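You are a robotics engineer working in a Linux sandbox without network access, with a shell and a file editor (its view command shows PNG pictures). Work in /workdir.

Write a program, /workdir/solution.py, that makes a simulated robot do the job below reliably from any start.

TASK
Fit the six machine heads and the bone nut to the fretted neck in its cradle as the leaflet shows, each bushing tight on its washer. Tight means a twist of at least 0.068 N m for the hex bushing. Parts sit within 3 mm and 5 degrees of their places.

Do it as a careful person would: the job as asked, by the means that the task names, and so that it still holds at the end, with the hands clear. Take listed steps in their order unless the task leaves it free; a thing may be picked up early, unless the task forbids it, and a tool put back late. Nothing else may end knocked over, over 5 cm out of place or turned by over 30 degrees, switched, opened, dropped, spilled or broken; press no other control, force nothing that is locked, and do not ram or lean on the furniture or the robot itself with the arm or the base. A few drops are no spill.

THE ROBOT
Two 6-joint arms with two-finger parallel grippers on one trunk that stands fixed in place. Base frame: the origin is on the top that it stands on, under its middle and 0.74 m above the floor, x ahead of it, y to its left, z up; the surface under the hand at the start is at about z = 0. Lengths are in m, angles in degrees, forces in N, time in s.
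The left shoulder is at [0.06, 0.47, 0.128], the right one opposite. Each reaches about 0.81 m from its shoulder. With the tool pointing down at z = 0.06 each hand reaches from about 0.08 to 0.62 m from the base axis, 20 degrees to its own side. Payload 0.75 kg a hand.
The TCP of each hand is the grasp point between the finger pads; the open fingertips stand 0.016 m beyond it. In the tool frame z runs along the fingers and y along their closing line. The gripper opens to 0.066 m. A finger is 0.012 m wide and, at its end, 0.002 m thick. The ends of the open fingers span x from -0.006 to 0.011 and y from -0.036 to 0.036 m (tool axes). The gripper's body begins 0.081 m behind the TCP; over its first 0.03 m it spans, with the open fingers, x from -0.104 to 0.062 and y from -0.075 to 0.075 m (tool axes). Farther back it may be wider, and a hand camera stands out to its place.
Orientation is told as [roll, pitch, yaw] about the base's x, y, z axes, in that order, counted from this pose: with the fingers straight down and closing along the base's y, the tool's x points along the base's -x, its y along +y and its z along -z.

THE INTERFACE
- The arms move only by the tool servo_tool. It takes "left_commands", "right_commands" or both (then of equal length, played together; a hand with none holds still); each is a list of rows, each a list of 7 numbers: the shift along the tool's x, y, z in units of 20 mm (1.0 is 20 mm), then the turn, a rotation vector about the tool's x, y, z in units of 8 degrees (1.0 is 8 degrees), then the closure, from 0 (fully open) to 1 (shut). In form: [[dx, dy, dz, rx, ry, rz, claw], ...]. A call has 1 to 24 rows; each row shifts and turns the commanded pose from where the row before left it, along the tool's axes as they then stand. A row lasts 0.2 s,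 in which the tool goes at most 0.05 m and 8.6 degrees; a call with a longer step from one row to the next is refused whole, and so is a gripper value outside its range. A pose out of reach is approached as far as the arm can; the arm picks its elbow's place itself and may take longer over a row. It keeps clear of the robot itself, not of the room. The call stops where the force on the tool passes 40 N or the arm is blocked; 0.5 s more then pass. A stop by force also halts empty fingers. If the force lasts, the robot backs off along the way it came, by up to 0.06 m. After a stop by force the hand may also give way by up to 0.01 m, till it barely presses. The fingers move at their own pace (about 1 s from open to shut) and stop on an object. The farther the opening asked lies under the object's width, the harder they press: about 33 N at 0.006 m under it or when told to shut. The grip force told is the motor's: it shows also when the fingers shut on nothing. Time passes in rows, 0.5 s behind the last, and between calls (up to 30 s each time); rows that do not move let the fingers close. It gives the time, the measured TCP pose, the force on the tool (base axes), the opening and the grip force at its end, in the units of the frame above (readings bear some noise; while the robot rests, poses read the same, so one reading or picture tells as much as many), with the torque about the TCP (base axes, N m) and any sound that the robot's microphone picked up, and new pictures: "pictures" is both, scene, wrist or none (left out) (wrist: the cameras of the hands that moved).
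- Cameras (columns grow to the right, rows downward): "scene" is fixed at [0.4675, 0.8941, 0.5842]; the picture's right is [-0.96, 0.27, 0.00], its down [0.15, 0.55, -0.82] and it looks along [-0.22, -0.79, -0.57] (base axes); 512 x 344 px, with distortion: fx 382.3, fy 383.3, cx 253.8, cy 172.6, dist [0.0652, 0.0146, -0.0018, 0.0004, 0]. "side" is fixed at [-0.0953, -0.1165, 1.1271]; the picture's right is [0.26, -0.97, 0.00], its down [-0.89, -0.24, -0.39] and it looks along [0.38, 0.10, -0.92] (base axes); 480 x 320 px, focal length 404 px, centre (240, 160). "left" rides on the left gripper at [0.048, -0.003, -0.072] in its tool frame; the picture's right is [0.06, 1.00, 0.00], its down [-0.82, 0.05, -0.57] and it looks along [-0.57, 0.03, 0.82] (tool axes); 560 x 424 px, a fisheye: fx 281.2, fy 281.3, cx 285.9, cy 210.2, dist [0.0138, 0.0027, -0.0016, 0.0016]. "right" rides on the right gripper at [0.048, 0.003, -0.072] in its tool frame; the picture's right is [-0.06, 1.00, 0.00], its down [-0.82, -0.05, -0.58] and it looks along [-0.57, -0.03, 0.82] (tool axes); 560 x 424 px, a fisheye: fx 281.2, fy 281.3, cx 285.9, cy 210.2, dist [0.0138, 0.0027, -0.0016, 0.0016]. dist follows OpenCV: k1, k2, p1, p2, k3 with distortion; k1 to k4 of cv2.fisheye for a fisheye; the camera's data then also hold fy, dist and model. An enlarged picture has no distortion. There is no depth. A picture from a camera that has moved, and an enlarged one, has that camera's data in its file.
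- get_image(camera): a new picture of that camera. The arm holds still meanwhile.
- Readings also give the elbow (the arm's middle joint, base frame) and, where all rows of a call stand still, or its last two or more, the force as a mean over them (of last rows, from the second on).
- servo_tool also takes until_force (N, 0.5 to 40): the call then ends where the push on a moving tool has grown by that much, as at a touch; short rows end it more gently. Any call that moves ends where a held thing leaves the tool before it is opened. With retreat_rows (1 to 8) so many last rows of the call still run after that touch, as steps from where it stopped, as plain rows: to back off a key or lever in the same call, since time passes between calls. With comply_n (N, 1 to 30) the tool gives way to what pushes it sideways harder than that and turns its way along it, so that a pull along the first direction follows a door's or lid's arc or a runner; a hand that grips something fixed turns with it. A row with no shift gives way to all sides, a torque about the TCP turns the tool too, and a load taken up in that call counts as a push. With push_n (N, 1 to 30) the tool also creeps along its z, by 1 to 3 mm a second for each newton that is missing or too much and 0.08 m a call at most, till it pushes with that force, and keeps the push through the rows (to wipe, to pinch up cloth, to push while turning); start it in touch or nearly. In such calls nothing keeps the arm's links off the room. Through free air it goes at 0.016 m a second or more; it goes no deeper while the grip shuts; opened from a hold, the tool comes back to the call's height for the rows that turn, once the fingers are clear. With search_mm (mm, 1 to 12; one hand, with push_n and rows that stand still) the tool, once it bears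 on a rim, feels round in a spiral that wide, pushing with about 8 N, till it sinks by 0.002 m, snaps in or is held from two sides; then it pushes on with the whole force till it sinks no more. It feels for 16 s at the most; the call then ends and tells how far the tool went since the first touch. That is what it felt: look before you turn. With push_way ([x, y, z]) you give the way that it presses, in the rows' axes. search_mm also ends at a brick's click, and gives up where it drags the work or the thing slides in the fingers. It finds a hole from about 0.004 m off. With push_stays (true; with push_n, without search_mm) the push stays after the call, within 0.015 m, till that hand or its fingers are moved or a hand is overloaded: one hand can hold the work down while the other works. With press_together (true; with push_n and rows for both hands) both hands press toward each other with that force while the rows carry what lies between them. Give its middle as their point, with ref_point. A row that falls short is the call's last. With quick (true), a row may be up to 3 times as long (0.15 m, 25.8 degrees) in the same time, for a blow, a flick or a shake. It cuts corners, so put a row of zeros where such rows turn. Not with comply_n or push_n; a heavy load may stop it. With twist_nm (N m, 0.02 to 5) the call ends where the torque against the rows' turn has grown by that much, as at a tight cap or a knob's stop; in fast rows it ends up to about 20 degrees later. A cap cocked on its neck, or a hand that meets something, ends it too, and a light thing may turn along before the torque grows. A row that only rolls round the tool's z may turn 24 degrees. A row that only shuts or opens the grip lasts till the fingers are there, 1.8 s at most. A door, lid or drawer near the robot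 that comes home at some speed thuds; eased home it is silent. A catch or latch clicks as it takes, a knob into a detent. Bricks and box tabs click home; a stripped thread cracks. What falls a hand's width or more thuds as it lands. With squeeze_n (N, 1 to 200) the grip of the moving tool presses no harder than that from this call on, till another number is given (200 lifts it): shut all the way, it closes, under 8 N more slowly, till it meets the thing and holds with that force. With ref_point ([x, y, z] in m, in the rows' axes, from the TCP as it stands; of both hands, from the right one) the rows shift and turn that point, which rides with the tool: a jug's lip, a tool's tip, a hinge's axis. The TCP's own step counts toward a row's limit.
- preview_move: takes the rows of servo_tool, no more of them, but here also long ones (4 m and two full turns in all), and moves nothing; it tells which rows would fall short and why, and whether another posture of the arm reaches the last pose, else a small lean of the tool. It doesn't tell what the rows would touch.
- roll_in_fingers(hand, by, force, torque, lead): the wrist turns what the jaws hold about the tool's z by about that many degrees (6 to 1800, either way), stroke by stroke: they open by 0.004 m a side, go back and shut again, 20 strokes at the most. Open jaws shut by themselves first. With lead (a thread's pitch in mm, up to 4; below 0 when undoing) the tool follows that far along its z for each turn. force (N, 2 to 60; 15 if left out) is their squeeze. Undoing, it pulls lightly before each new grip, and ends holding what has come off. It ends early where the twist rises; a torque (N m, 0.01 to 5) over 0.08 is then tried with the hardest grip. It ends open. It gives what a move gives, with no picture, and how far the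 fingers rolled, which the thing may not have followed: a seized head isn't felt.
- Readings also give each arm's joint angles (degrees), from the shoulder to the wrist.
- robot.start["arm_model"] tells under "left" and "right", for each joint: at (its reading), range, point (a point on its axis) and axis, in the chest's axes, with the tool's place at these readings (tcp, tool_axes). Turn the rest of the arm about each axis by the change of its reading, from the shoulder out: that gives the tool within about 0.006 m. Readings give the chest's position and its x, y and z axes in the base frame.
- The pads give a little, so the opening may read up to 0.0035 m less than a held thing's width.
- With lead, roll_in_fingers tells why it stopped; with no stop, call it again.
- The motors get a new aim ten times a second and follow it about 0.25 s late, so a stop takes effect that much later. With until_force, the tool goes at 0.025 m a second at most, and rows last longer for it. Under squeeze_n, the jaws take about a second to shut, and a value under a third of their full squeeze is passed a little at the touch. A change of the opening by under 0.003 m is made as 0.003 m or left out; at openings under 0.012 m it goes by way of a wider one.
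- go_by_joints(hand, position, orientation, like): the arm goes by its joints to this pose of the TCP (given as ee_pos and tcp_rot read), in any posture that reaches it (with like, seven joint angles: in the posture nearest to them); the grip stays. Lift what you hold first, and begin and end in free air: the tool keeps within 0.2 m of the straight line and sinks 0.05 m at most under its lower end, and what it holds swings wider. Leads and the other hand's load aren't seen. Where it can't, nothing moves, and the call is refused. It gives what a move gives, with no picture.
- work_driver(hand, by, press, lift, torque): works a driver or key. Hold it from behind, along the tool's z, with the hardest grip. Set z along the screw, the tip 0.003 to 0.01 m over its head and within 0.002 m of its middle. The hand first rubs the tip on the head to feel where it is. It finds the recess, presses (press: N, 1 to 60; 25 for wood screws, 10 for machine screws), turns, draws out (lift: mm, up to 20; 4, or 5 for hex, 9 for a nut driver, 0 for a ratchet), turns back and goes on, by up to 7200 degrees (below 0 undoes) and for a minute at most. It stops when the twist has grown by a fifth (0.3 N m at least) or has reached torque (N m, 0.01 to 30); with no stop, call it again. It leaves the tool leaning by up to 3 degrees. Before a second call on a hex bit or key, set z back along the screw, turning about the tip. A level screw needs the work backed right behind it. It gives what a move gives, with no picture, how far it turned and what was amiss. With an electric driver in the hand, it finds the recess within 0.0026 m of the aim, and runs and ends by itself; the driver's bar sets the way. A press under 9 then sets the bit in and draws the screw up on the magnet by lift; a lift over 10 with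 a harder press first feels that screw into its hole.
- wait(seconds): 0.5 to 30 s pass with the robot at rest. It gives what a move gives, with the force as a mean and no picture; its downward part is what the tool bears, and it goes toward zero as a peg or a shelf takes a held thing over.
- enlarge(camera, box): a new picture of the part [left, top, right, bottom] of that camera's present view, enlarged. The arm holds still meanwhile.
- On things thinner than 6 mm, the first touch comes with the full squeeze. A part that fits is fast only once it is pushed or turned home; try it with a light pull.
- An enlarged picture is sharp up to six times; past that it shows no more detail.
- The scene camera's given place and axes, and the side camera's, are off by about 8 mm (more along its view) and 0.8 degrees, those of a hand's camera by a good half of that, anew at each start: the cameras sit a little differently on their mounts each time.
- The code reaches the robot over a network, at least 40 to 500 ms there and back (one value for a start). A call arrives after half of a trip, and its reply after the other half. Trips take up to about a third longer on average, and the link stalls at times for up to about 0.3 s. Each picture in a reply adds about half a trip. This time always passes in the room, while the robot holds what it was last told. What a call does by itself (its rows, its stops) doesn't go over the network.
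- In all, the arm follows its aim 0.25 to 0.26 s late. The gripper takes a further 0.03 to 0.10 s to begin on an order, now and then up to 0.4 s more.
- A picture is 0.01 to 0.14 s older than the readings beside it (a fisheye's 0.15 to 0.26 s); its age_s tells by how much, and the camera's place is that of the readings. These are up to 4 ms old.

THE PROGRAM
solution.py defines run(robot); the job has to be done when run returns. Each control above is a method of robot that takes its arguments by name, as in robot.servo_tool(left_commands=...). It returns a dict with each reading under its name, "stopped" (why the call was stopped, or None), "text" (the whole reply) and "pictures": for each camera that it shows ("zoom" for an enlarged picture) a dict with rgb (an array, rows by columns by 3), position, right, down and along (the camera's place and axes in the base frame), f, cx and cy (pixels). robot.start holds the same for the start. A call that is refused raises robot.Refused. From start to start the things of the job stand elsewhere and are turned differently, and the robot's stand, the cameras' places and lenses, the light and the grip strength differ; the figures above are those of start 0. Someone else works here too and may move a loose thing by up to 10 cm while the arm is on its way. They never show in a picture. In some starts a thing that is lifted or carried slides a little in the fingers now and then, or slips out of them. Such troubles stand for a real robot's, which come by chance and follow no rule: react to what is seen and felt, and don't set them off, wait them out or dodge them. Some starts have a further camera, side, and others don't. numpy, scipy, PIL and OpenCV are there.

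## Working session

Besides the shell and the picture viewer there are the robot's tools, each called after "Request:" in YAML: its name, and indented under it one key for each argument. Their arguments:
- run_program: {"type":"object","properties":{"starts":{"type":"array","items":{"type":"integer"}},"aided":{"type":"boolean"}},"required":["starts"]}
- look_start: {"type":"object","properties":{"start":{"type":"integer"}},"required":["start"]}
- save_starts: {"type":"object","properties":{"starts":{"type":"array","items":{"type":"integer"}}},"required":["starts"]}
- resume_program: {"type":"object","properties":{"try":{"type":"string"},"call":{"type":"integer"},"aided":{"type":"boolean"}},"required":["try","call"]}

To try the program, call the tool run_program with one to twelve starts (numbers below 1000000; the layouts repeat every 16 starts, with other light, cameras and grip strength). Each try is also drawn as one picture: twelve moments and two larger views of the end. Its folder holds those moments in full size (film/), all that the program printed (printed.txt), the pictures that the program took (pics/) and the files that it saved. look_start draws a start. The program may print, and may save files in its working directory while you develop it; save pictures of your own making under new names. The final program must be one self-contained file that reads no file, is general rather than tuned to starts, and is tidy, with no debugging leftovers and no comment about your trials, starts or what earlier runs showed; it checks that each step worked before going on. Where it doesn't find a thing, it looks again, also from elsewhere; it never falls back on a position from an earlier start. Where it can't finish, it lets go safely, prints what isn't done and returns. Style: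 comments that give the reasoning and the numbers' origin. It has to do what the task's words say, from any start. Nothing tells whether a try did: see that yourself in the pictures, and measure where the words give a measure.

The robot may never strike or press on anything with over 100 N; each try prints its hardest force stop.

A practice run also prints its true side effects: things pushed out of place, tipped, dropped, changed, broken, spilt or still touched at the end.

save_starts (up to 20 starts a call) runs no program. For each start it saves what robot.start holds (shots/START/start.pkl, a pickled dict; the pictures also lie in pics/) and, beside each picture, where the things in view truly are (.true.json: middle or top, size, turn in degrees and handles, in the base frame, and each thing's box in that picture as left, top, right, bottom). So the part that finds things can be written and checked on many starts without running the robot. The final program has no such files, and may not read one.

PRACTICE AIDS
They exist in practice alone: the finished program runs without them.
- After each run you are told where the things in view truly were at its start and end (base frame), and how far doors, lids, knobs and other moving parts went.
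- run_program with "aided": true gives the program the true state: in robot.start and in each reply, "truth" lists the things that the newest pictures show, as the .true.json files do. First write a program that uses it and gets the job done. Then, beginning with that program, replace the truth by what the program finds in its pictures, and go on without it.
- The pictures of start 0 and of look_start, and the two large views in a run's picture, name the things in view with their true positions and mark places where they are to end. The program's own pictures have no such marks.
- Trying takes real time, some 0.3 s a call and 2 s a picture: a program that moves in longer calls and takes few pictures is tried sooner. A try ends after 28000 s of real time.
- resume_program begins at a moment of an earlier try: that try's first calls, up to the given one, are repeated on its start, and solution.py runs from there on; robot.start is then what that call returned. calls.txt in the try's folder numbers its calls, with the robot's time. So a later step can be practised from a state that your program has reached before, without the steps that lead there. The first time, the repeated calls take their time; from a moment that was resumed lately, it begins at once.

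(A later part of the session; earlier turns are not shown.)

```bash
cd /workdir; cat dev/i_hands.py dev/h_plan.py
```

```text
# ---------------------------------------------------------------- looking, taking and putting

# Where the left hand stands to see the table, as x, y, yaw and lean; the later ones look behind what hid something.
LOOKOUTS = [(400, 120, 0, -5), (180, 60, -30, -10), (230, 330, -20, -10), (400, 400, 0, -10), (540, 380, 0, -5),
            (440, 160, -70, 0), (520, 250, -20, 5), (300, 520, 20, -10), (250, 150, -90, -10), (330, 250, 30, -10), (500, 520, 0, 0),
            (170, 260, -110, -10), (290, 420, 145, 0)]
# The looks at the nest that tell an arm's errors: distance, yaw from the way that the arm points, lean, angle off the fingers.
NEST_LOOKS = [(200, 0, 0, 15), (200, 0, 25, 30), (200, -70, 0, 15), (200, -90, 25, 30), (330, 0, 0, 50), (200, 55, 25, 30),
              (200, 120, 0, 15), (200, 0, -30, 28)]


class Hands:
    def __init__(self, robot):
        self.robot, self.bench = robot, Bench()
        self.left, self.right = self.arms = [Arm(robot, side) for side in ("left", "right")]
        self.left.other, self.right.other = self.right, self.left
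        self.held = self.holder = self.origin = None  # the part in a hand, that hand's arm, and where the part lay
        self.grip = self.hold = None  # how it was taken, and the tool's pose in its frame
        self.last_seen, self.sought = None, True  # where a part was last lost from sight, and whether it was sought since
        self.rounds = 0  # of the lookouts

    def planner(self, *without):
        return Planner(self.bench, self.arms, (self.held, *without))

    def travel(self, arm, goal, opening=None, without=(), alone=True):
        """Takes a hand, with what it holds, over everything to a pose; the other arm first gets out of the way."""
        if alone and gap(arm.other.tool, PARKED[arm.other.side])[0] > 30:
            self.travel(arm.other, PARKED[arm.other.side], alone=False)
        points = hand_points(round(max(arm.opening, opening or 0)))
        if self.holder is arm:
            points = np.vstack([points, apply(inverse(self.hold), self.held.kind.hull)])
        way = self.planner(*without).way(arm, goal, points)
        if opening is not None:
            arm.claw = 1 - min(opening, OPEN) / OPEN
        self.check(arm, arm.follow(way, rest=1))

    def holds(self, arm):
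        """Whether a part is between the fingers; those that miss a washer shut on its peg, of 11 mm at most."""
        return arm.opening > (11.5 if self.held.kind is WASHER else 1.5)

    def check(self, arm, stop=None):
        if self.holder is arm:
            self.held.frame = arm.tool @ inverse(self.hold)
            if not self.holds(arm):
                raise Mishap("the %s slipped from the fingers" % self.held.kind.name)
        if stop:
            raise Mishap("a move was stopped: %s" % stop)

    def free_looks(self, arm, tools):
        relief = self.planner().wide
        return [tool for tool in tools if arm.reaches(tool) and relief.room(apply(tool, hand_points(OPEN))) > 30]

    def look_across(self, point, yaws):
        """Takes the left camera to where it sees a point from 45 degrees above, toward the first heading that it can."""
        tools = self.free_looks(self.left, [self.left.viewpoint(point, 170, yaw, 25, 20) for yaw in yaws])
        if not tools:
            raise Mishap("the left hand finds no place to look from")
        self.travel(self.left, tools[0], OPEN)
        return self.left

    def lookouts(self, near=None):
        """Takes the left hand from lookout to lookout, and gives all pictures so far with what screens them."""
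        views, screens, arm = [], [], self.left
        swing = (0, 25, -25)[self.rounds % 3]  # each round sees things a little differently, past the fingers
        tools = [pose((x, y, 230), tool_axes(yaw + swing, lean)) for x, y, yaw, lean in LOOKOUTS]
        if near is not None:
            close = [arm.viewpoint(near * [1, 1, 0], 270, heading(near - arm.shoulder) + yaw + swing, 5, 25) for yaw in (0, 75, -75)]
            tools = close + sorted(tools, key=lambda tool: np.linalg.norm(tool[:2, 3] - near[:2]))
        for tool in self.free_looks(arm, tools):
            self.travel(arm, tool, OPEN)
            views.append(arm.look())
            screens.append(arm.screens())
            note("lookout", view=views[-1])
            yield views, screens
        self.rounds += 1

    def find_large(self, names, least, near=None):
        for views, screens in self.lookouts(near):
            if len(views) >= least and self.bench.find_large(views, screens, names):
                return views, screens
        raise Failed("not in sight: " + " or ".join(names))

    def find_parts(self, kinds, near=None):
        for views, _ in self.lookouts(near):
            self.bench.find_parts(self.left, views[-1], kinds, near)
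            if not any(map(self.bench.lacks, kinds)):
                return

    def find_washers(self):
        """Finds the strip anew, and looks which of its pegs carry a washer; both its ways round look much the same."""
        bench = self.bench
        bench.parts = [part for part in bench.parts if part.kind is not WASHER or part.fitted]
        self.find_large(["strip"], 3, bench.frames["strip"][:3, 3])
        middle = bench.frames["strip"][:3, 3]
        self.travel(self.left, self.left.viewpoint(middle, 240, heading(middle - self.left.shoulder), 10, 25))
        frames = [bench.frames["strip"] @ pose(peg * [side, 1, 1]) for side in (1, -1) for peg in PEGS]
        fits = [self.see(self.left, WASHER.shape, frame, RESTING, frame[:3, 3], 14, hunt=4) for frame in frames]
        fits = sorted(fits, key=lambda found: -found.share)[:bench.lacks(WASHER)]
        bench.parts += [Part(WASHER, found.frame) for found in fits if found.share > 0.76]

    def calibrate(self):
        for arm in self.arms:
            find_eye(arm)
        # Till the arm's errors are known its pictures disagree, so each is searched by itself.
        if not any(self.bench.find_large(views[-1:], screens[-1:], ["nest"]) for views, screens in self.lookouts()):
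            raise Failed("the nest is not in sight")
        sightings, frames, shape = [], self.bench.frames, Bench.SHAPES["nest"]
        for arm in self.arms:
            for distance, yaw, lean, off in NEST_LOOKS:
                middle = frames["nest"][:3, 3]
                bearing = heading(middle - arm.shoulder)
                tool = arm.viewpoint(middle, distance, bearing + yaw, lean, off)
                # A look that is out of reach is swung about the nest, toward the shoulder.
                swung = [pose(middle, turn(turn(Z, bearing) @ Y, -angle)) @ pose(-middle) @ tool for angle in (0, 10, 20, 30)]
                for tool in self.free_looks(arm, swung)[:1]:
                    self.travel(arm, tool)
                    view, screens = arm.look(middle, 80), [arm.screens()]
                    found = fit([view], shape, frames["nest"], (10, 10, 10, 4, 4, 4), screens, hunt=30, reach=4)
                    found = fit([view], shape, found.frame, (10, 10, 10, 3, 3, 3), screens)
                    note("nest", arm.side, found.share, found.frame[:3, 3] - middle, gap(found.frame, frames["nest"])[1], view=view, items=[(shape, found.frame)])
                    if found.share > 0.72:
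                        sightings.append((arm, arm.joints, inverse(view.frame) @ found.frame))
                        frames["nest"] = find_offsets(self.arms, sightings)
            note("offsets", arm.offsets)
            if sum(sighting[0] is arm for sighting in sightings) < 3:
                raise Failed("the %s camera does not show the nest" % arm.side)

    def see(self, arm, shape, guess, slack, point, radius, without=(), hunt=8.0, others=()):
        """Fits a shape to an enlarged picture of the ball about a point; the fingers and other things screen it."""
        view, screens = arm.look(point, radius), arm.screens() + self.bench.screens(point, radius, without)
        found = best_fit(view, shape, guess, slack, screens, hunt, others)
        note("see", found.share, found.count, "moved", apply(found.frame, apply(inverse(guess), point)) - point, np.degrees(turn_vector(found.frame[:3, :3] @ guess[:3, :3].T)), view=view, items=[(shape, found.frame)], screens=screens)
        return found

    def see_part(self, arm, part, slack, hunt, others=()):
        """Sets a part's pose from a close look, and tells whether it was seen about where it was thought to be."""
        middle = part.kind.hull.min(0) / 2 + part.kind.hull.max(0) / 2
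        radius = np.linalg.norm(part.kind.hull - middle, axis=1).max() + hunt / 2 + 1
        found = self.see(arm, part.kind.shape, part.frame, slack, apply(part.frame, middle), radius, [part], hunt, others)
        if found.share > 0.68:
            part.frame = found.frame
        return found.share > 0.68

    def swung(self, axis, angles):
        """The poses of the held part, had it swung either way about an axis of the tool through the pads."""
        spot = apply(inverse(self.hold), self.grip.spot)
        return [self.holder.tool @ pose(spot, turn(axis, sign * angle)) @ pose(-spot) @ inverse(self.hold)
                for angle in angles for sign in (-1, 1)]

    def see_held(self, arm):
        """Sets how the part lies in the fingers, and tells whether it showed; it may have slid, swung or rolled there."""
        others = self.swung(Y, (15, 35, 60)) + self.swung(Z, (25, 45)) + [self.held.frame @ pose(rotation=turn(Z, 30))]
        seen = self.see_part(arm, self.held, (2, 2, 2, 6, 6, 6), 5, others)
        self.hold = inverse(self.held.frame) @ arm.tool
        note("in hand", seen, (self.hold @ inverse(self.grip.hold))[:3, 3], np.degrees(turn_vector(self.grip.hold[:3, :3].T @ self.hold[:3, :3])))
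        return seen

    def descend(self, arm, tool, point, wide=0.6, high=0.6, over=0.0):
        """Lowers the hand to a pose, with a point of it (in the tool's frame) that close to its place, or over mm short of it.

        The last mm are gone in steps that each mend the side error, so that the shoulder need not turn back.
        """
        goal = apply(tool, point)
        start = min(7.0, (apply(arm.tool, point) - goal)[2] - 3)
        self.check(arm, arm.follow([between(arm.tool, arm.over(tool, point, start), part) for part in (0.4, 0.8, 1)], step=12))
        trail = []
        for height in np.arange(start - 2.5, over + 0.5, -2.5):
            trail.append(apply(arm.tool, point) - goal)
            self.check(arm, arm.settle(point, goal + Z * height, wide, 1.0, tries=1))
        trail.append(apply(arm.tool, point) - goal)
        self.check(arm, arm.settle(point, goal, wide, high, over))
        note("descend", *[t.round(1) for t in trail], "->", apply(arm.tool, point) - goal, gap(arm.tool, tool)[1])

    def sink(self, arm, point, goal, depth):
        """Lowers a point of the hand past a rim to its goal depth mm under that, and tells how far under the rim it got.

        Till it is past the rim only the shoulder moves, which keeps the aim best.
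        """
        lead, height, trail = 0.0, (apply(arm.tool, point) - goal)[2], []
        for _ in range(14):
            if height < 0.8 or lead > STALL:
                break
            step, before = min(3.0, height + 0.5), height
            self.check(arm, arm.nudge(arm.steer(point, goal + Z * (height - step), np.inf if height > depth - 1.5 else 1.0)[0]))
            height = (apply(arm.tool, point) - goal)[2]
            lead = max(0.0, lead + step - before + height) * (height < depth + 1.2 or before - height < 0.7)
            trail.append(np.r_[apply(arm.tool, point) - goal, lead].round(1))
        note("sink", depth, *trail)
        return depth - height

    def rise(self, arm, height=HOVER):
        self.check(arm, arm.follow([shifted(arm.tool, Z * height * part) for part in (0.15, 0.4, 0.7, 1)]))

    def close_on(self, arm, part, grip):
        point = apply(inverse(grip.hold), grip.spot)
        self.descend(arm, part.frame @ grip.hold, point)
        if np.linalg.norm(apply(arm.tool, point) - apply(part.frame, grip.spot)) > 4:
            raise Mishap("the fingers do not get to the %s" % part.kind.name)
        for claw in (arm.claw, 1.0) if grip.bite < 0 else ():  # the fingertips come down on what it lies on, and shut along that
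            arm.claw = claw
            self.check(arm, arm.push(4))
        self.held, self.holder, self.origin, self.grip, self.hold = part, arm, part.frame, grip, inverse(part.frame) @ arm.tool
        self.hold = self.hold @ pose(Y * apply(inverse(self.hold), grip.spot)[1])  # the closing fingers centre it
        arm.set_opening(0)
        note("gripped", arm.opening, arm.reply[arm.side + "_gripper_force"])
        if not self.holds(arm):
            self.release(arm)
            raise Mishap("the fingers missed the %s" % part.kind.name)

    def take(self, arm, part, grip):
        part.setbacks.append((arm, grip))  # so that another grip is preferred if this ends in a mishap
        self.travel(arm, arm.over(part.frame @ grip.hold, apply(inverse(grip.hold), grip.spot), HOVER), grip.gape, [part])
        before = part.frame
        if not self.see_part(arm, part, RESTING, 8):
            self.lose(part)
            raise Mishap("a %s is no longer where it was" % part.kind.name)
        if gap(before, part.frame)[0] > 7 or gap(before, part.frame)[1] > 12:
            part.setbacks.clear()
            raise Mishap("a %s has been moved" % part.kind.name)
        self.close_on(arm, part, grip)
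        part.setbacks.pop()
        self.rise(arm)
        self.see_held(arm)

    def release(self, arm):
        self.held = self.holder = None
        arm.set_opening(self.grip.gape)
        self.rise(arm)

    def lose(self, part):
        self.bench.parts = [other for other in self.bench.parts if other is not part]
        self.last_seen, self.sought = part.frame[:3, 3], False

    def set_down(self, stop):
        """Puts the held part down in a resting pose; if it has swung in the fingers, it tips back by itself."""
        arm, part, tool = self.holder, self.held, stop @ self.grip.hold
        lowest = min(apply(tool @ inverse(self.hold), part.kind.hull)[:, 2].min(), apply(tool, hand_points(0))[:, 2].min())
        tool = shifted(tool, Z * (apply(stop, part.kind.hull)[:, 2].min() + 0.5 - lowest))
        point = apply(inverse(self.hold), self.grip.spot)
        self.travel(arm, arm.over(tool, point, HOVER))
        self.descend(arm, tool, point, 2, 0.8)
        self.release(arm)
        part.frame = shifted(stop, (part.frame[:3, 3] - stop[:3, 3]) * [1, 1, 0])

    def put_aside(self):
        """Frees the hand: a small part goes to a bare place on the table, the neck back to where it lay."""
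        self.held.setbacks.append((self.holder, self.grip))
        self.set_down(self.origin if self.held.kind is NECK else self.planner().rest(self.holder, self.held.kind, self.grip))

    def recover(self):
        """After a mishap: gets the hands off the work, and forgets the place of a part that has fallen."""
        for arm in self.arms:
            if arm.tool[2, 3] < 110:
                arm.follow([shifted(arm.tool, Z * height) for height in (4, 10, 18, 25)])
        if self.held and not self.holds(self.holder):
            note("LOST", self.held.kind.name, self.held.frame[:3, 3], view=self.holder.look())
            self.lose(self.held)
            self.held = self.holder = None

    def fitness(self, goals):
        """The cost of putting the held part on each goal as it now lies in the fingers; the last 2 mm it may slide."""
        spot, planner = apply(inverse(self.hold), self.grip.spot), self.planner()
        sound = self.grip in self.held.kind.fitting and abs(spot[0] - PAD) < 4.5 and spot[2] < TIP + 0.7
        return [planner.cost(self.holder, shifted(goal @ self.hold, Z * 2), self.grip.gape, 10) if sound else np.inf for goal in goals]

    def bring(self, part, goals):
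        """Takes a part in a grip that suits one of the goals, if need be after putting it down elsewhere."""
        for _ in range(5):
            stop = None
            if not self.held:
                move = self.planner(part).move(part, goals)
                if move is None:
                    self.bench.parts.sort(key=lambda other: other is part)  # it may come free when the others are gone
                    break
                arm, grip, stop = move
                self.take(arm, part, grip)
            costs = self.fitness(goals)
            if min(costs) < (np.inf if stop is None else 3):
                return goals[np.argmin(costs)]
            self.put_aside() if stop is None else self.set_down(stop)
        raise Mishap("no grip on a %s suits its place" % part.kind.name)


# ---------------------------------------------------------------- choosing grips and ways

HOVER = 25.0  # the hand stops this far over its goal to look
DROP = 4.0  # a part may be let go this far over the table
DETOUR = 2.5  # the cost of putting a part down to take it anew; a pose at the end of a joint's range costs 2
PARKED = {"left": pose((330, 470, 230), tool_axes(0)), "right": pose((330, -470, 230), tool_axes(0))}


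class Planner:
    """Rates poses of the hands among the things of the bench, leaving out those that are being handled."""

    def __init__(self, bench, arms, without=()):
        self.arms = arms
        solids = ROBOT_SOLIDS + bench.solids(without)
        self.tight, self.wide = Relief(solids, 2.0), Relief(solids, 7.0)

    def cost(self, arm, tool, opening, hover=HOVER, lean=56.5):
        """0 for an easy pose, more near the joints' ends and near things, infinite for one that cannot be had."""
        if tool[2, 2] > -np.cos(np.radians(lean)) or abs(tool[2, 1]) > 0.36:  # the hand may lean by 21 degrees toward a finger
            return np.inf
        joints = arm.joints_for(tool)
        spare = np.minimum(joints - LOWEST, HIGHEST - joints)
        points = apply(tool, hand_points(round(opening)))
        if spare.min() < 0 or self.tight.room(points) < 0.8 or not arm.reaches(shifted(tool, Z * hover)):
            return np.inf
        strain = 2 * np.sum(np.maximum(1 - spare / [10, 10, 30, 50, 25, 25], 0))
        return strain + (self.wide.room(points) < 0.8) + 4 * abs(tool[2, 1]) + 0.5 * (arm.side == "right")

    def costs(self, kind, frame, wanted=None):
        """The cost of each arm with each grip on a part in this pose; where wanted is given, only of those finite in it."""
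        costs = np.zeros((2, len(kind.grips))) if wanted is None else np.where(np.isfinite(wanted), 0, np.inf)
        for arm, k in np.argwhere(costs == 0):
            costs[arm, k] = self.cost(self.arms[arm], frame @ kind.grips[k].hold, kind.grips[k].gape) + kind.grips[k].cost / 2
        return costs

    def free_places(self):
        """Bare places with room to put a part down and take it anew: the roomiest for either arm, and one between them."""
        room = cv2.distanceTransform((self.tight.heights == 0).astype(np.uint8), cv2.DIST_L2, 3) * CELL
        places = []
        for middle in ((330, 330), (250, 200), (170, -100)):
            score = np.minimum(room, 75) - 0.2 * np.linalg.norm(GRID - middle, axis=2)
            places.append(on_table(GRID[np.unravel_index(np.argmax(score), score.shape)], 0))
        return places

    def stops(self, kind):
        return [pose(place, turn(Z, yaw)) @ rest for place in self.free_places() for rest in kind.rests for yaw in range(0, 360, 30)]

    def rest(self, arm, kind, grip):
        """A pose on the table in which the arm can let go of a part."""
        cost, stop = min(((self.cost(arm, shifted(stop @ grip.hold, Z * DROP), grip.gape), stop) for stop in self.stops(kind)), key=lambda pair: pair[0])
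        if not np.isfinite(cost):
            raise Failed("there is no place to put a %s down" % kind.name)
        return stop

    def move(self, part, goals):
        """The arm and the grip for a part's next move, and a free place on its way unless it can go straight to a goal; or None."""
        kind, here = part.kind, self.costs(part.kind, part.grounded())
        for arm, tried in part.setbacks:
            here[self.arms.index(arm)] += [DETOUR * (gap(grip.hold, tried.hold)[1] < 25) for grip in kind.grips]
        unfit = np.array([[0 if grip in kind.fitting else np.inf for grip in kind.grips]] * 2)
        totals, stops = [here + np.min([self.costs(kind, goal, here + unfit) for goal in goals], axis=0)], [None]
        if totals[0].min() > 4:
            stops += self.stops(kind)
            down = np.array([self.costs(kind, shifted(stop, Z * DROP)) for stop in stops[1:]])
            up = np.array([self.costs(kind, stop, wanted) for stop, wanted in zip(stops[1:], down)])
            onward = np.min([self.costs(kind, goal, unfit) for goal in goals], axis=0)  # for a part in each arm and grip
            for _ in range(3):  # a part that has fallen over may need that many stops
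                by_stop = down + DETOUR + (up + onward).min((1, 2), keepdims=True)
                onward = np.minimum(onward, by_stop.min(0))
            totals += list(here + by_stop)
        if not np.isfinite(np.min(totals)):
            return None
        stop, arm, grip = np.unravel_index(np.argmin(totals), np.shape(totals))
        note("plan", kind.name, part.frame[:3, 3], "cost", np.min(totals), "via" if stop else "direct", self.arms[arm].side, "grip", grip)
        return self.arms[arm], kind.grips[grip], stops[stop]

    def way(self, arm, goal, points):
        """Poses that take the hand, given by its points, up, across over all things, and down to the goal."""
        def raised(tool, level):
            return arm.drawn_in(shifted(tool, Z * max(0, level - apply(tool, points)[:, 2].min())))

        def free(tools, relief):
            joints = [arm.angles(tool) for tool in tools]
            path = np.vstack([np.linspace(a, b, 2 + int(np.abs(a - b).max() / 1.5)) for a, b in zip(joints, joints[1:])])
            return all(relief.room(apply(arm.forward(q), points)) > 10 for q in path)

        if gap(arm.tool, goal)[0] < 60 and free([arm.tool, goal], self.wide):
            return [goal]
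        middle = arm.shoulder * [1, 0.5, 0] + [270, 0, 0]
        for relief, level in itertools.product((self.wide, self.tight), (55, 75, 95, 130, 180)):
            first, last = raised(arm.tool, level), raised(shifted(goal, Z * 10), level)
            via = pose(middle + Z * (level + 60), tool_axes(0))
            # Beside the mast the hand has to step out toward the open table before it can turn.
            out, back = (arm.drawn_in(shifted(end, 50 * (unit(end[:3, 3]) + unit(middle - end[:3, 3])) * [1, 1, 0])) for end in (first, last))
            for detour in ([], [via], [out, back], [out, via, back]):
                if free([first, *detour, last], relief):
                    return [first, first, *detour, last, goal]  # a row's pause keeps the lagging arm from cutting the corner
        if free([out, via, back], self.tight):  # an end may lie just within the margin of something tall
            return [first, first, out, via, back, last, goal]
        raise Mishap("there is no free way for the %s hand" % arm.side)
```

```bash
cd /workdir; cat dev/d_parts.py dev/f_find.py
```

```text
# ---------------------------------------------------------------- the shapes, as measured in close-up pictures

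TIP = 16.0  # the fingertips stand this far beyond the TCP
PAD = 3.75  # and their middle this far along the tool's x
FINGERTIPS = np.array([PAD, 0, TIP])
NEST_TOP = 27.0
POSTS = [np.array([x, y, 0.0]) for y in (-40, 0, 40) for x in (-20, 20)]  # about the middle of the nest and of the holes


def finger_solids(opening, length):
    """The last mm of the fingers: 10 by 1.5 mm at the tip, wider and thicker farther up."""
    def outline(side, up):
        xs = (PAD - 5 - 0.361 * up, PAD + 5 + 0.19 * up)
        ys = (side * (opening / 2 - 0.12 + 0.106 * up), side * (opening / 2 + 1.37 + 0.476 * up))
        return [[xs[i], ys[k], TIP - up] for i, k in ((0, 0), (1, 0), (1, 1), (0, 1))]
    return [Solid(outline(side, 0), outline(side, length)) for side in (-1, 1)]


def finger_shape(opening):
    solids = finger_solids(opening, 30)
    return Shape(solids).draw([segments(solid.low) for solid in solids])


def block_points(xs, ys, zs, step):
    lines = [np.linspace(low, high, 2 + int((high - low) / step)) for low, high in (xs, ys, zs)]
    points = np.stack(np.meshgrid(*lines), axis=-1).reshape(-1, 3)
    return points[((points == points.min(0)) | (points == points.max(0))).any(1)]


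# The rail, the camera, the gripper's motor and the wrist, each with 5 mm to spare.
HAND_BODY = np.vstack([block_points(*spans, 18) for spans in (
    ((-38, 38), (-80, 80), (-103, -68)), ((33, 67), (-20, 20), (-105, -64)), ((-109, -35), (-31, 31), (-140, -90)),
    ((-40, 40), (-40, 40), (-250, -140)))])


@functools.lru_cache(None)
def hand_points(opening):
    """Points all over the hand at a whole number of mm of opening, closer together toward the fingertips."""
    points = [HAND_BODY]
    for up in (0.01, 2, 4, 7, 10, 14, 19, 25, 32, 40, 50, 61, 72):
        for finger in finger_solids(opening, up):
            low, high = finger.high.min(0), finger.high.max(0) + X * up / 7  # the fingers bulge toward the camera
            points.append(block_points(*zip(low, high), 5 + up / 8))
    return np.unique(np.vstack(points), axis=0)


def head_shape():
    """Origin under the post; the button points along x."""
    shape = Shape().stack([oblong(11, 10, 3.2, 0), oblong(11, 10, 3.2, 9.75), oblong(9.8, 8.8, 2, 11)])
    post = [(4.7, 11), (4.7, 14.3), (3, 16.5), (3, 32.9), (2.25, 35), (3, 37), (3, 38.6), (2, 40)]
    shape.stack([circle(radius, height) for radius, height in post], drawn=[0, 7])
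    shape.stack([oblong(7, 9, 5.2, 2.9, (30, -4)), oblong(7, 9, 5.2, 7, (30, -4)), oblong(6, 8, 4.2, 8, (30, -4))])
    stem = [circle(1.75, x, (-4, 5), 16)[:, [2, 0, 1]] for x in (11, 23)]
    return shape.stack(stem, drawn=[])


def bushing_shape():
    """Origin under the hex, which is 10 mm across its flats; the thread points along -z."""
    shape = Shape().stack([circle(5.77, 0, sides=6), circle(5.77, 4.5, sides=6)])
    shape.stack([circle(3.45, -8.45), circle(3.75, -8.15), circle(3.75, 0)], drawn=[0])
    return shape.draw(segments(circle(3.05, 4.5)))


def washer_shape():
    """Origin in the middle of its underside, which is plain; both edges of its top are chamfered."""
    shape = Shape(blocks=[Solid(circle(7.4, 0), circle(7.1, 0.7))])
    shape.draw([segments(circle(radius, height)) for radius, height in ((7.5, 0.3), (6.58, 1.5), (4.96, 1.5), (4.23, 0.77))], Z)
    return shape.draw([segments(circle(radius, 0)) for radius in (7.5, 4.23)], -Z)


def nest_shape():
    """Origin in the middle of the nest's top, y toward the near end of the cradle."""
    shape = Shape().draw(segments(oblong(39, 66.1, 3.3, 0)))
    foot = segments(oblong(39, 66.1, 3.3, -13))
    shape.draw(foot, np.cross(foot[:, 1] - foot[:, 0], Z))
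    for x, y, _ in POSTS:
        side = np.sign(x)
        groove = y - 4 * side

        def in_groove(pairs):
            return (np.abs(pairs[:, :, 1].mean(1) - groove) < 5) & (side * pairs[:, :, 0].mean(1) > 28)
        shape.hollow([oblong(11.7, 10.75, 2.7, height, (x, y)) for height in (-0.3, -5.4)], in_groove)
        shape.draw([[[31.7 * side, groove + d, -0.4], [39 * side, groove + d, -0.4]] for d in (-3.73, 3.73)])
    return shape.draw(segments([[-51.7, -200, -13.2], [-51.7, 86.8, -13.2], [51.7, 86.8, -13.2], [51.7, -200, -13.2]], False))


def ends_of(rows, height):
    """The outline of a body that is symmetric about y, from (half width, y) pairs."""
    return np.array([[x, y, height] for x, y in rows] + [[-x, y, height] for x, y in rows[::-1] if x], float)


def box(half_x, ys, zs):
    return Solid(*(ends_of([(half_x, y) for y in ys], z) for z in zs))


HEADSTOCK = [(22, -84), (26.9, -72), (35.3, -60), (36.3, 63.2), (22, 74.2), (0, 81)]
HEADSTOCK_TOP, FRETBOARD_TOP = 14.0, 28.15
SLOT = np.array([0, -98.9, 24.1])  # the middle of the nut slot's floor; the slot is 5.67 mm wide
HEEL = -572.0


def neck_half_width(y):
    return np.interp(y, [HEEL, SLOT[1]], [28, 20.65])


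def neck_shape():
    """Origin on the back, amid the six holes; y points to the headstock's tip."""
    top = ends_of(HEADSTOCK, HEADSTOCK_TOP)
    shape = Shape(blocks=[Solid(ends_of(HEADSTOCK[2:], 0), ends_of(HEADSTOCK[2:], HEADSTOCK_TOP - 0.1))])
    shape.draw(segments(top, False)).draw([segments(circle(5.05, HEADSTOCK_TOP, post)) for post in POSTS])
    for near, far in ((-89.85, -96.07), (-101.74, -150)):
        rows = [(neck_half_width(y), y) for y in (far, near)]
        shape.blocks.append(Solid(ends_of(rows, 22.5), ends_of(rows, FRETBOARD_TOP - 0.1)))
        shape.draw(segments(ends_of(rows, FRETBOARD_TOP), far > -100))
    return shape


def fretboard_shape(near, far):
    """The fretboard's edges and frets between two places along the neck; the scale is 648 mm."""
    shape = Shape().draw([[[side * neck_half_width(y), y, FRETBOARD_TOP] for y in (near, far)] for side in (-1, 1)])
    for y in -101.74 - 648 * (1 - 2 ** (-np.arange(1, 22) / 12)):
        if far < y < near:
            shape.draw([[[side * (neck_half_width(y) - 1), y + d, FRETBOARD_TOP + 0.3] for side in (-1, 1)] for d in (-1.08, 1.08)])
    return shape


def nut_shape():
    """Origin in the middle of its underside, x along it; six string slots cross its top."""
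    shape = Shape().stack([oblong(21, 2.49, 0.64, 0.3), oblong(21, 2.49, 0.64, 9.4)])
    return shape.draw([[[x + d, y, 9.95] for y in (-2.3, 2.3)] for x in np.arange(-17.5, 18, 7) for d in (-0.45, 0.45)], Z)


PEGS = [np.array([-19.85, y, 17.0]) for y in np.arange(-85, 86, 34)]  # where the washers rest on the strip


def strip_shape():
    return Shape().stack([oblong(38, 105, 1, 0), oblong(38, 105, 1, 8.06)])


def leaflet_shape():
    """Origin under the left end of its lower edge; it leans back along x."""
    return Shape().draw(segments([[0, -424, 4], [0, 0, 4], [147, 0, 266], [147, -424, 266]]))


# ---------------------------------------------------------------- finding things on the table

CELL = 2.0
CORNER = np.array([-120.0, -680.0])
GRID = np.stack(np.meshgrid(np.arange(CORNER[0], 880, CELL), np.arange(CORNER[1], 720, CELL)), axis=-1)

# Hues are brightness, warmth and greenness in log colours, counted from the bare table; these are as the cameras show them.
HUE_MIX = np.array([[1 / 3, 1, -0.5], [1 / 3, 0, 1], [1 / 3, -1, -0.5]], np.float32)
BARE, MAPLE, ROSEWOOD, WALNUT = (0, 0, 0), (0.33, 0.3, 0.04), (-0.55, 0.44, -0.1), (-0.3, 0.53, -0.03)
GREEN, STEEL = (-0.25, -0.19, 0.26), (0.3, 0.1, 0)

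# The large things as seen from above: outlines and their hues, painted in this order.
PAINTS = {
    "nest": [(oblong(62, 100, 0, 0), BARE), (oblong(52, 93, 0, 0, (0, -7)), MAPLE), (oblong(39, 66, 0, 0), GREEN)],
    "neck": [(oblong(48, 125, 0, 0, (0, -30)), BARE), (ends_of(HEADSTOCK, 0), MAPLE), (oblong(21, 33, 0, 0, (0, -122)), ROSEWOOD)],
    "strip": [(oblong(50, 117, 0, 0), BARE), (oblong(38, 105, 0, 0), WALNUT)] + [(circle(7, 0, peg), STEEL) for peg in PEGS],
}


def on_table(places, height):
    return np.concatenate([places, np.full(places.shape[:-1] + (1,), float(height))], axis=-1)


def hues(view):
    """A whole picture's hues, and where it shows something other than the black robot."""
    tones = view.tones(0.7) @ HUE_MIX
    pixels = view.project(on_table(GRID[280:600:4, 90:400:4], 0).reshape(-1, 3))  # x 60 to 680, y -120 to 520
    seen = sample(tones, pixels[view.holds(pixels)][None])[0]
    seen = seen[seen[:, 0] > np.percentile(seen[:, 0], 90) - 0.9]
    apart = (seen[:, None] - seen[None, ::20]) * [0.4, 1, 1]
    alike = np.linalg.norm(apart, axis=2) < 0.1
    tones = tones - np.median(seen[alike[:, np.argmax(alike.sum(0))]], axis=0)  # the commonest tone is the table's
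    black = (tones[..., 0] < -0.45) & (tones[..., 1] < 0.25) & (tones[..., 2] < 0.08)
    black = cv2.morphologyEx(black.astype(np.uint8), cv2.MORPH_OPEN, np.ones((7, 7)))
    return tones, cv2.dilate(black, np.ones((9, 9))) == 0


class Overview:
    """The table from above in cells of 4 mm, each from the nearest picture that shows it."""

    def __init__(self, views):
        self.points = on_table(GRID[::2, ::2], 10)
        self.hues = np.zeros(self.points.shape, np.float32)
        nearest = np.full(self.points.shape[:2], 600.0)
        for view in views:
            tones, clear = hues(view)
            pixels, distance = view.project(self.points), np.linalg.norm(self.points - view.frame[:3, 3], axis=2)
            better = view.holds(pixels, 3) & (sample(clear.astype(np.float32), pixels) > 0.99) & (distance < nearest)
            self.hues[better], nearest[better] = sample(tones, pixels)[better], distance[better]
        self.power = np.sum(self.hues ** 2, axis=2) + np.float32(0.1) * (nearest == 600)  # unseen is not the same as bare

    def match(self, paint, yaws):
        """The correlation of a painted pattern where it fits best, and its pose there."""
        half = int(np.linalg.norm(paint[0][0], axis=1).max() / (2 * CELL)) + 1
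        best = (-1.0, None)
        for yaw in yaws:
            pattern = np.zeros((2 * half + 1, 2 * half + 1, 4), np.float32)
            for outline, hue in paint:
                corners = ((outline @ turn(Z, yaw).T)[:, :2] / (2 * CELL) + half) * 16
                cv2.fillPoly(pattern, [corners.astype(np.int32)], (*hue, 1), shift=4)
            alike = sum(cv2.filter2D(self.hues[..., k], -1, pattern[..., k]) for k in range(3))
            own = np.sum(pattern[..., :3] ** 2)
            score = alike / np.sqrt(own * np.maximum(cv2.filter2D(self.power, -1, pattern[..., 3]), 0.3 * own))
            cell = np.unravel_index(np.argmax(score), score.shape)
            if score[cell] > best[0]:
                best = score[cell], pose(self.points[cell] * [1, 1, 0], turn(Z, yaw))
        return best

    def paper_corner(self, relief):
        """The near left corner of the wide white area that is none of the known things; the wall lies farther back."""
        white = (self.hues[..., 0] > 0.17) & (self.hues[..., 1] < 0.25) & (relief.under(self.points) == 0)
        wide = cv2.morphologyEx(white.astype(np.uint8), cv2.MORPH_OPEN, np.ones((5, 9))) > 0
        wide &= self.points[..., 0] > self.points[relief.under(self.points) > 0][:, 0].mean()
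        points = self.points[wide]
        return (1.0, pose(points[np.argmax(points @ [-5, 1, 0])] * [1, 1, 0])) if len(points) else (0.0, pose())


MARK_HEIGHT = 6.0  # a resting part shows its colour about this far over what it rests on


def spots(view, ground, near=None):
    """The small white, brass and steel spots: their colours and places, the largest first.

    A spot needs bare table about it, unless it lies within 120 mm of the place near which something has fallen.
    """
    tones, clear = hues(view)
    bare = (np.abs(tones - [-0.05, 0, 0]) < [0.25, 0.1, 0.07]).all(2).astype(np.float32)
    excess = tones - (cv2.medianBlur(np.clip(128 + 100 * tones, 0, 255).astype(np.uint8), 41) - 128.0) / 100
    white = ((excess[..., 0] > 0.11) | (excess[..., 1] < -0.15) & (tones[..., 0] > 0.2)) & (tones[..., 1] < 0.27)
    brass = (excess[..., 1] > 0.3) & (tones[..., 2] > 0.08)
    steel = cv2.morphologyEx((excess[..., 0] > 0.07).astype(np.uint8), cv2.MORPH_CLOSE, np.ones((9, 9))) > 0  # fills a thin ring
    found = []
    for colour, marked, least, most in (("white", white, 60, 900), ("brass", brass, 35, 900), ("steel", steel, 90, 400)):
        marked = cv2.morphologyEx((marked & clear).astype(np.uint8), cv2.MORPH_OPEN, np.ones((3, 3)))
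        _, _, stats, middles = cv2.connectedComponentsWithStats(marked)
        for count, pixel in zip(stats[1:, cv2.CC_STAT_AREA], middles[1:]):
            line = np.array([view.on_level(pixel, height + MARK_HEIGHT) for height in range(70, -1, -1)])
            point = line[np.argmax(line[:, 2] - MARK_HEIGHT < ground.under(line) + 0.5)]
            distance = np.linalg.norm(point - view.frame[:3, 3])
            area = count * (distance / view.focal[0]) ** 2
            if least < area < most and distance < 480 and view.holds(pixel, 12):
                ring = view.project(circle(16 if colour == "white" else 11, point[2], point))[None]
                likely = sample(bare, ring).mean() > 0.55 or near is not None and np.linalg.norm((point - near)[:2]) < 120
                if likely and sample(clear.astype(np.float32), ring).min() > 0.5:
                    found.append((area, colour, point))
    return [spot[1:] for spot in sorted(found, key=lambda spot: -spot[0])]


class Grip:
    """A way to take a part: hold is the tool's pose in the part's frame, with the spot bite mm up the pads and aside mm off their middle."""

    def __init__(self, spot, closing, approach, bite, width, cost, aside=0.0):
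        axes = np.array([np.cross(closing, approach), closing, approach]).T
        self.hold = pose(spot - axes @ [PAD + aside, 0, TIP - bite], axes)
        self.spot, self.bite, self.gape, self.cost = np.array(spot, float), bite, width + 8, cost


def rests_on(faces, balance, margin):
    """The poses of a convex body on those faces that lie under its centre of mass with a margin, the lowest first."""
    rests = {}
    for *normal, offset in faces:
        height = -(np.dot(normal, balance) + offset)
        level = Rotation.align_vectors([-Z], [normal])[0].as_matrix()
        foot = circle(margin * height, 0.001 - height, sides=8) @ level + balance
        if (foot @ faces[:, :3].T + faces[:, 3]).max() < 0:
            rests.setdefault((round(height, 1), round(normal[2], 1)), pose([0, 0, -offset], level))  # like faces count once
    return [rests[key] for key in sorted(rests)]


class Kind:
    """A kind of small part. Its marks are the points that show as spots of its colour."""

    def __init__(self, name, count, shape, colour, marks, balance, grips):
        self.name, self.count, self.shape, self.colour, self.marks = name, count, shape, colour, marks
        self.fitting, self.grips = grips, list(grips)  # it is only fitted in the grips given here; more are added to move it
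        self.radius = np.linalg.norm(shape.corners() - marks[0], axis=1).max()
        hull = ConvexHull(np.vstack([shape.corners()] + [ring for s in shape.solids for ring in (s.low, s.high)]))
        self.hull = hull.points[hull.vertices]
        # It is only put down in a firm rest, but may be found in any; the centre of mass is only estimated.
        self.rests, self.any_rests = rests_on(hull.equations, balance, 0.13), rests_on(hull.equations, balance, 0.03)


def around(step):
    return [turn(Z, angle)[:, 0] for angle in range(0, 360, step)]


def low_grips(rest, spot, closing, width, cost):
    """Leaning grips on a part in one of its rests, each raised till the fingertips' lower corner clears the table by 1.3 mm."""
    for lean in (0, 20, 30, 37, 42, 47, 52, -20, -30, -37, -42, -47, -52):
        point = apply(rest, spot)
        point[2] = max(point[2], 1.3 + 5 * abs(np.sin(np.radians(lean))) + 3 * np.cos(np.radians(lean)))
        yield Grip(apply(inverse(rest), point), closing @ rest[:3, :3], turn(closing, lean) @ -Z @ rest[:3, :3], 3, width, cost + abs(lean) / 60)


def post_grips(*leans):
    """A head is taken by its post, which leaves the housing free for the pocket; it tips easily, so the fingers come wide open."""
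    return [Grip((0, 0, 27), closing, turn(closing, lean) @ -Z, 8, 18, abs(lean) / 30 + 0.5 * max(0, -closing[1]))
            for closing in around(15) for lean in leans]


HEAD = Kind("machine head", 6, head_shape(), "white", [(30, -4, 7), (0, 0, 10)], (6, -0.8, 7.8), post_grips(0, -15, 15, -30))
HEAD.grips += post_grips(30, -42, 42, -52, 52, -70, 70, -90, 90)  # these reach farther, but hide the housing from the camera
# One that has fallen over is turned up in a leaning grip from the post's end.
HEAD.grips += [grip for rest in HEAD.any_rests[1:] for side in (-1, 1)
               for grip in low_grips(rest, (0, 0, 20), side * unit(np.cross(Z, rest[:3, 2])), 18, 2) if grip.hold[2, 2] < -0.1]
# A bushing is taken by its hex, as deep as the table lets the fingertips go.
BUSHING = Kind("bushing", 6, bushing_shape(), "brass", [(0, 0, -1)], (0, 0, -0.4), [
    Grip((0, 0, 2.25), closing, turn(closing, lean) @ -Z, bite, 11, (3 - bite) / 2 + (lean < 0))
    for closing in around(30) for lean in (0, 20, 35, 42, 50, 70, 85, 100, 115, 135, 180, -20, -35, -42, -50, -70, -85, -100, -115, -135)
    for bite in (3, 2, 1)])
# Where it lies too far out for that, it is first brought closer in a grip from end to end or askew.
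BUSHING.grips += [grip for closing in around(10) for along in [abs(closing @ BUSHING.rests[0][:3, 2])] if along > 0.15
                  for grip in low_grips(BUSHING.rests[0], (0, 0, 0.5 - 2 * along), closing, 13.5, 2.5 + 4 * along * (1 - along))]
# One that stands on its hex is laid down by its thread.
BUSHING.grips += [Grip((0, 0, -6.3), closing, turn(closing, lean) @ Z, 3, 11, 3) for closing in around(30) for lean in (-54, -46, 46, 54)]
# The nut is taken by its faces, above the 4 mm that sink into the slot; one that has fallen over is turned up by its ends.
NUT = Kind("nut", 1, nut_shape(), "white", [(0, 0, 7)], (0, 0, 4.9), [
    Grip((0, 0, 8.5), side * Y, turn(Y, lean) @ -Z, 2.3 - abs(lean) / 12, 5, abs(lean) / 20) for side in (-1, 1) for lean in range(-30, 31, 10)])
NUT.grips += [grip for rest in NUT.rests for angle, width in ((0, 42), (90, 10), (180, 42), (270, 10))
              for grip in low_grips(rest, (0, 0, 5), turn(Z, angle) @ rest[:3, 0], width, 2)]
# A washer is taken by its rim. Off its peg there is no room under it, so the fingertips stop over it and feel their way down.
WASHER = Kind("washer", 6, washer_shape(), "steel", [(0, 0, 1)], (0, 0, 0.7), [
    Grip((0, 0, 0.5), closing, turn(closing, lean) @ -Z, bite, 15, 6 if bite < 0 else abs(lean) / 15)
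    for closing in around(15) for lean, bite in ((0, 2.5), (-12, 2.5), (12, 2.5), (-24, 2.5), (24, 2.5), (0, -2), (180, -2))])
# One that lies upside down is turned over by the fingertips' corner, as far aslant as the hand can lean.
CORNER_GRIPS = [Grip((0, 0, 0.5), closing, turn(closing, 44) @ Z, -1.1, 15, 0, aside=-6) for closing in around(15)]
RESTING = (4, 4, 2, 1.5, 1.5, 8)  # how far the guess of a resting part's pose may be off


def identify(view, kind, mark, point, screens):
    """The best fit of a part that rests on a level surface with a mark at a point, or on the line of sight to that."""
    pixel, guesses = view.project(point), []
    for rest in kind.any_rests:
        tries = []
        for yaw in np.arange(0, 360, 8):
            frame = pose(Z * (point[2] - MARK_HEIGHT), turn(Z, yaw)) @ rest
            level = apply(frame, mark)[2]
            frame = shifted(frame, view.on_level(pixel, level) - apply(frame, mark))
            trace = Trace(view, kind.shape, frame, screens)
            if len(trace.points) > 15:
                shift, score = trace.best_shift(3.5 * trace.scale, 5)
                tries.append((score * len(trace.points) ** 0.3, shifted(frame, view.on_level(pixel + shift, level) - view.on_level(pixel, level))))
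        guesses += [frame for _, frame in sorted(tries, key=lambda one: -one[0])[:3]]
    fits = [fit([view], kind.shape, frame, RESTING, [screens], reach=2) for frame in guesses]
    return max(fits, key=lambda found: found.support, default=Fit(pose()))
```

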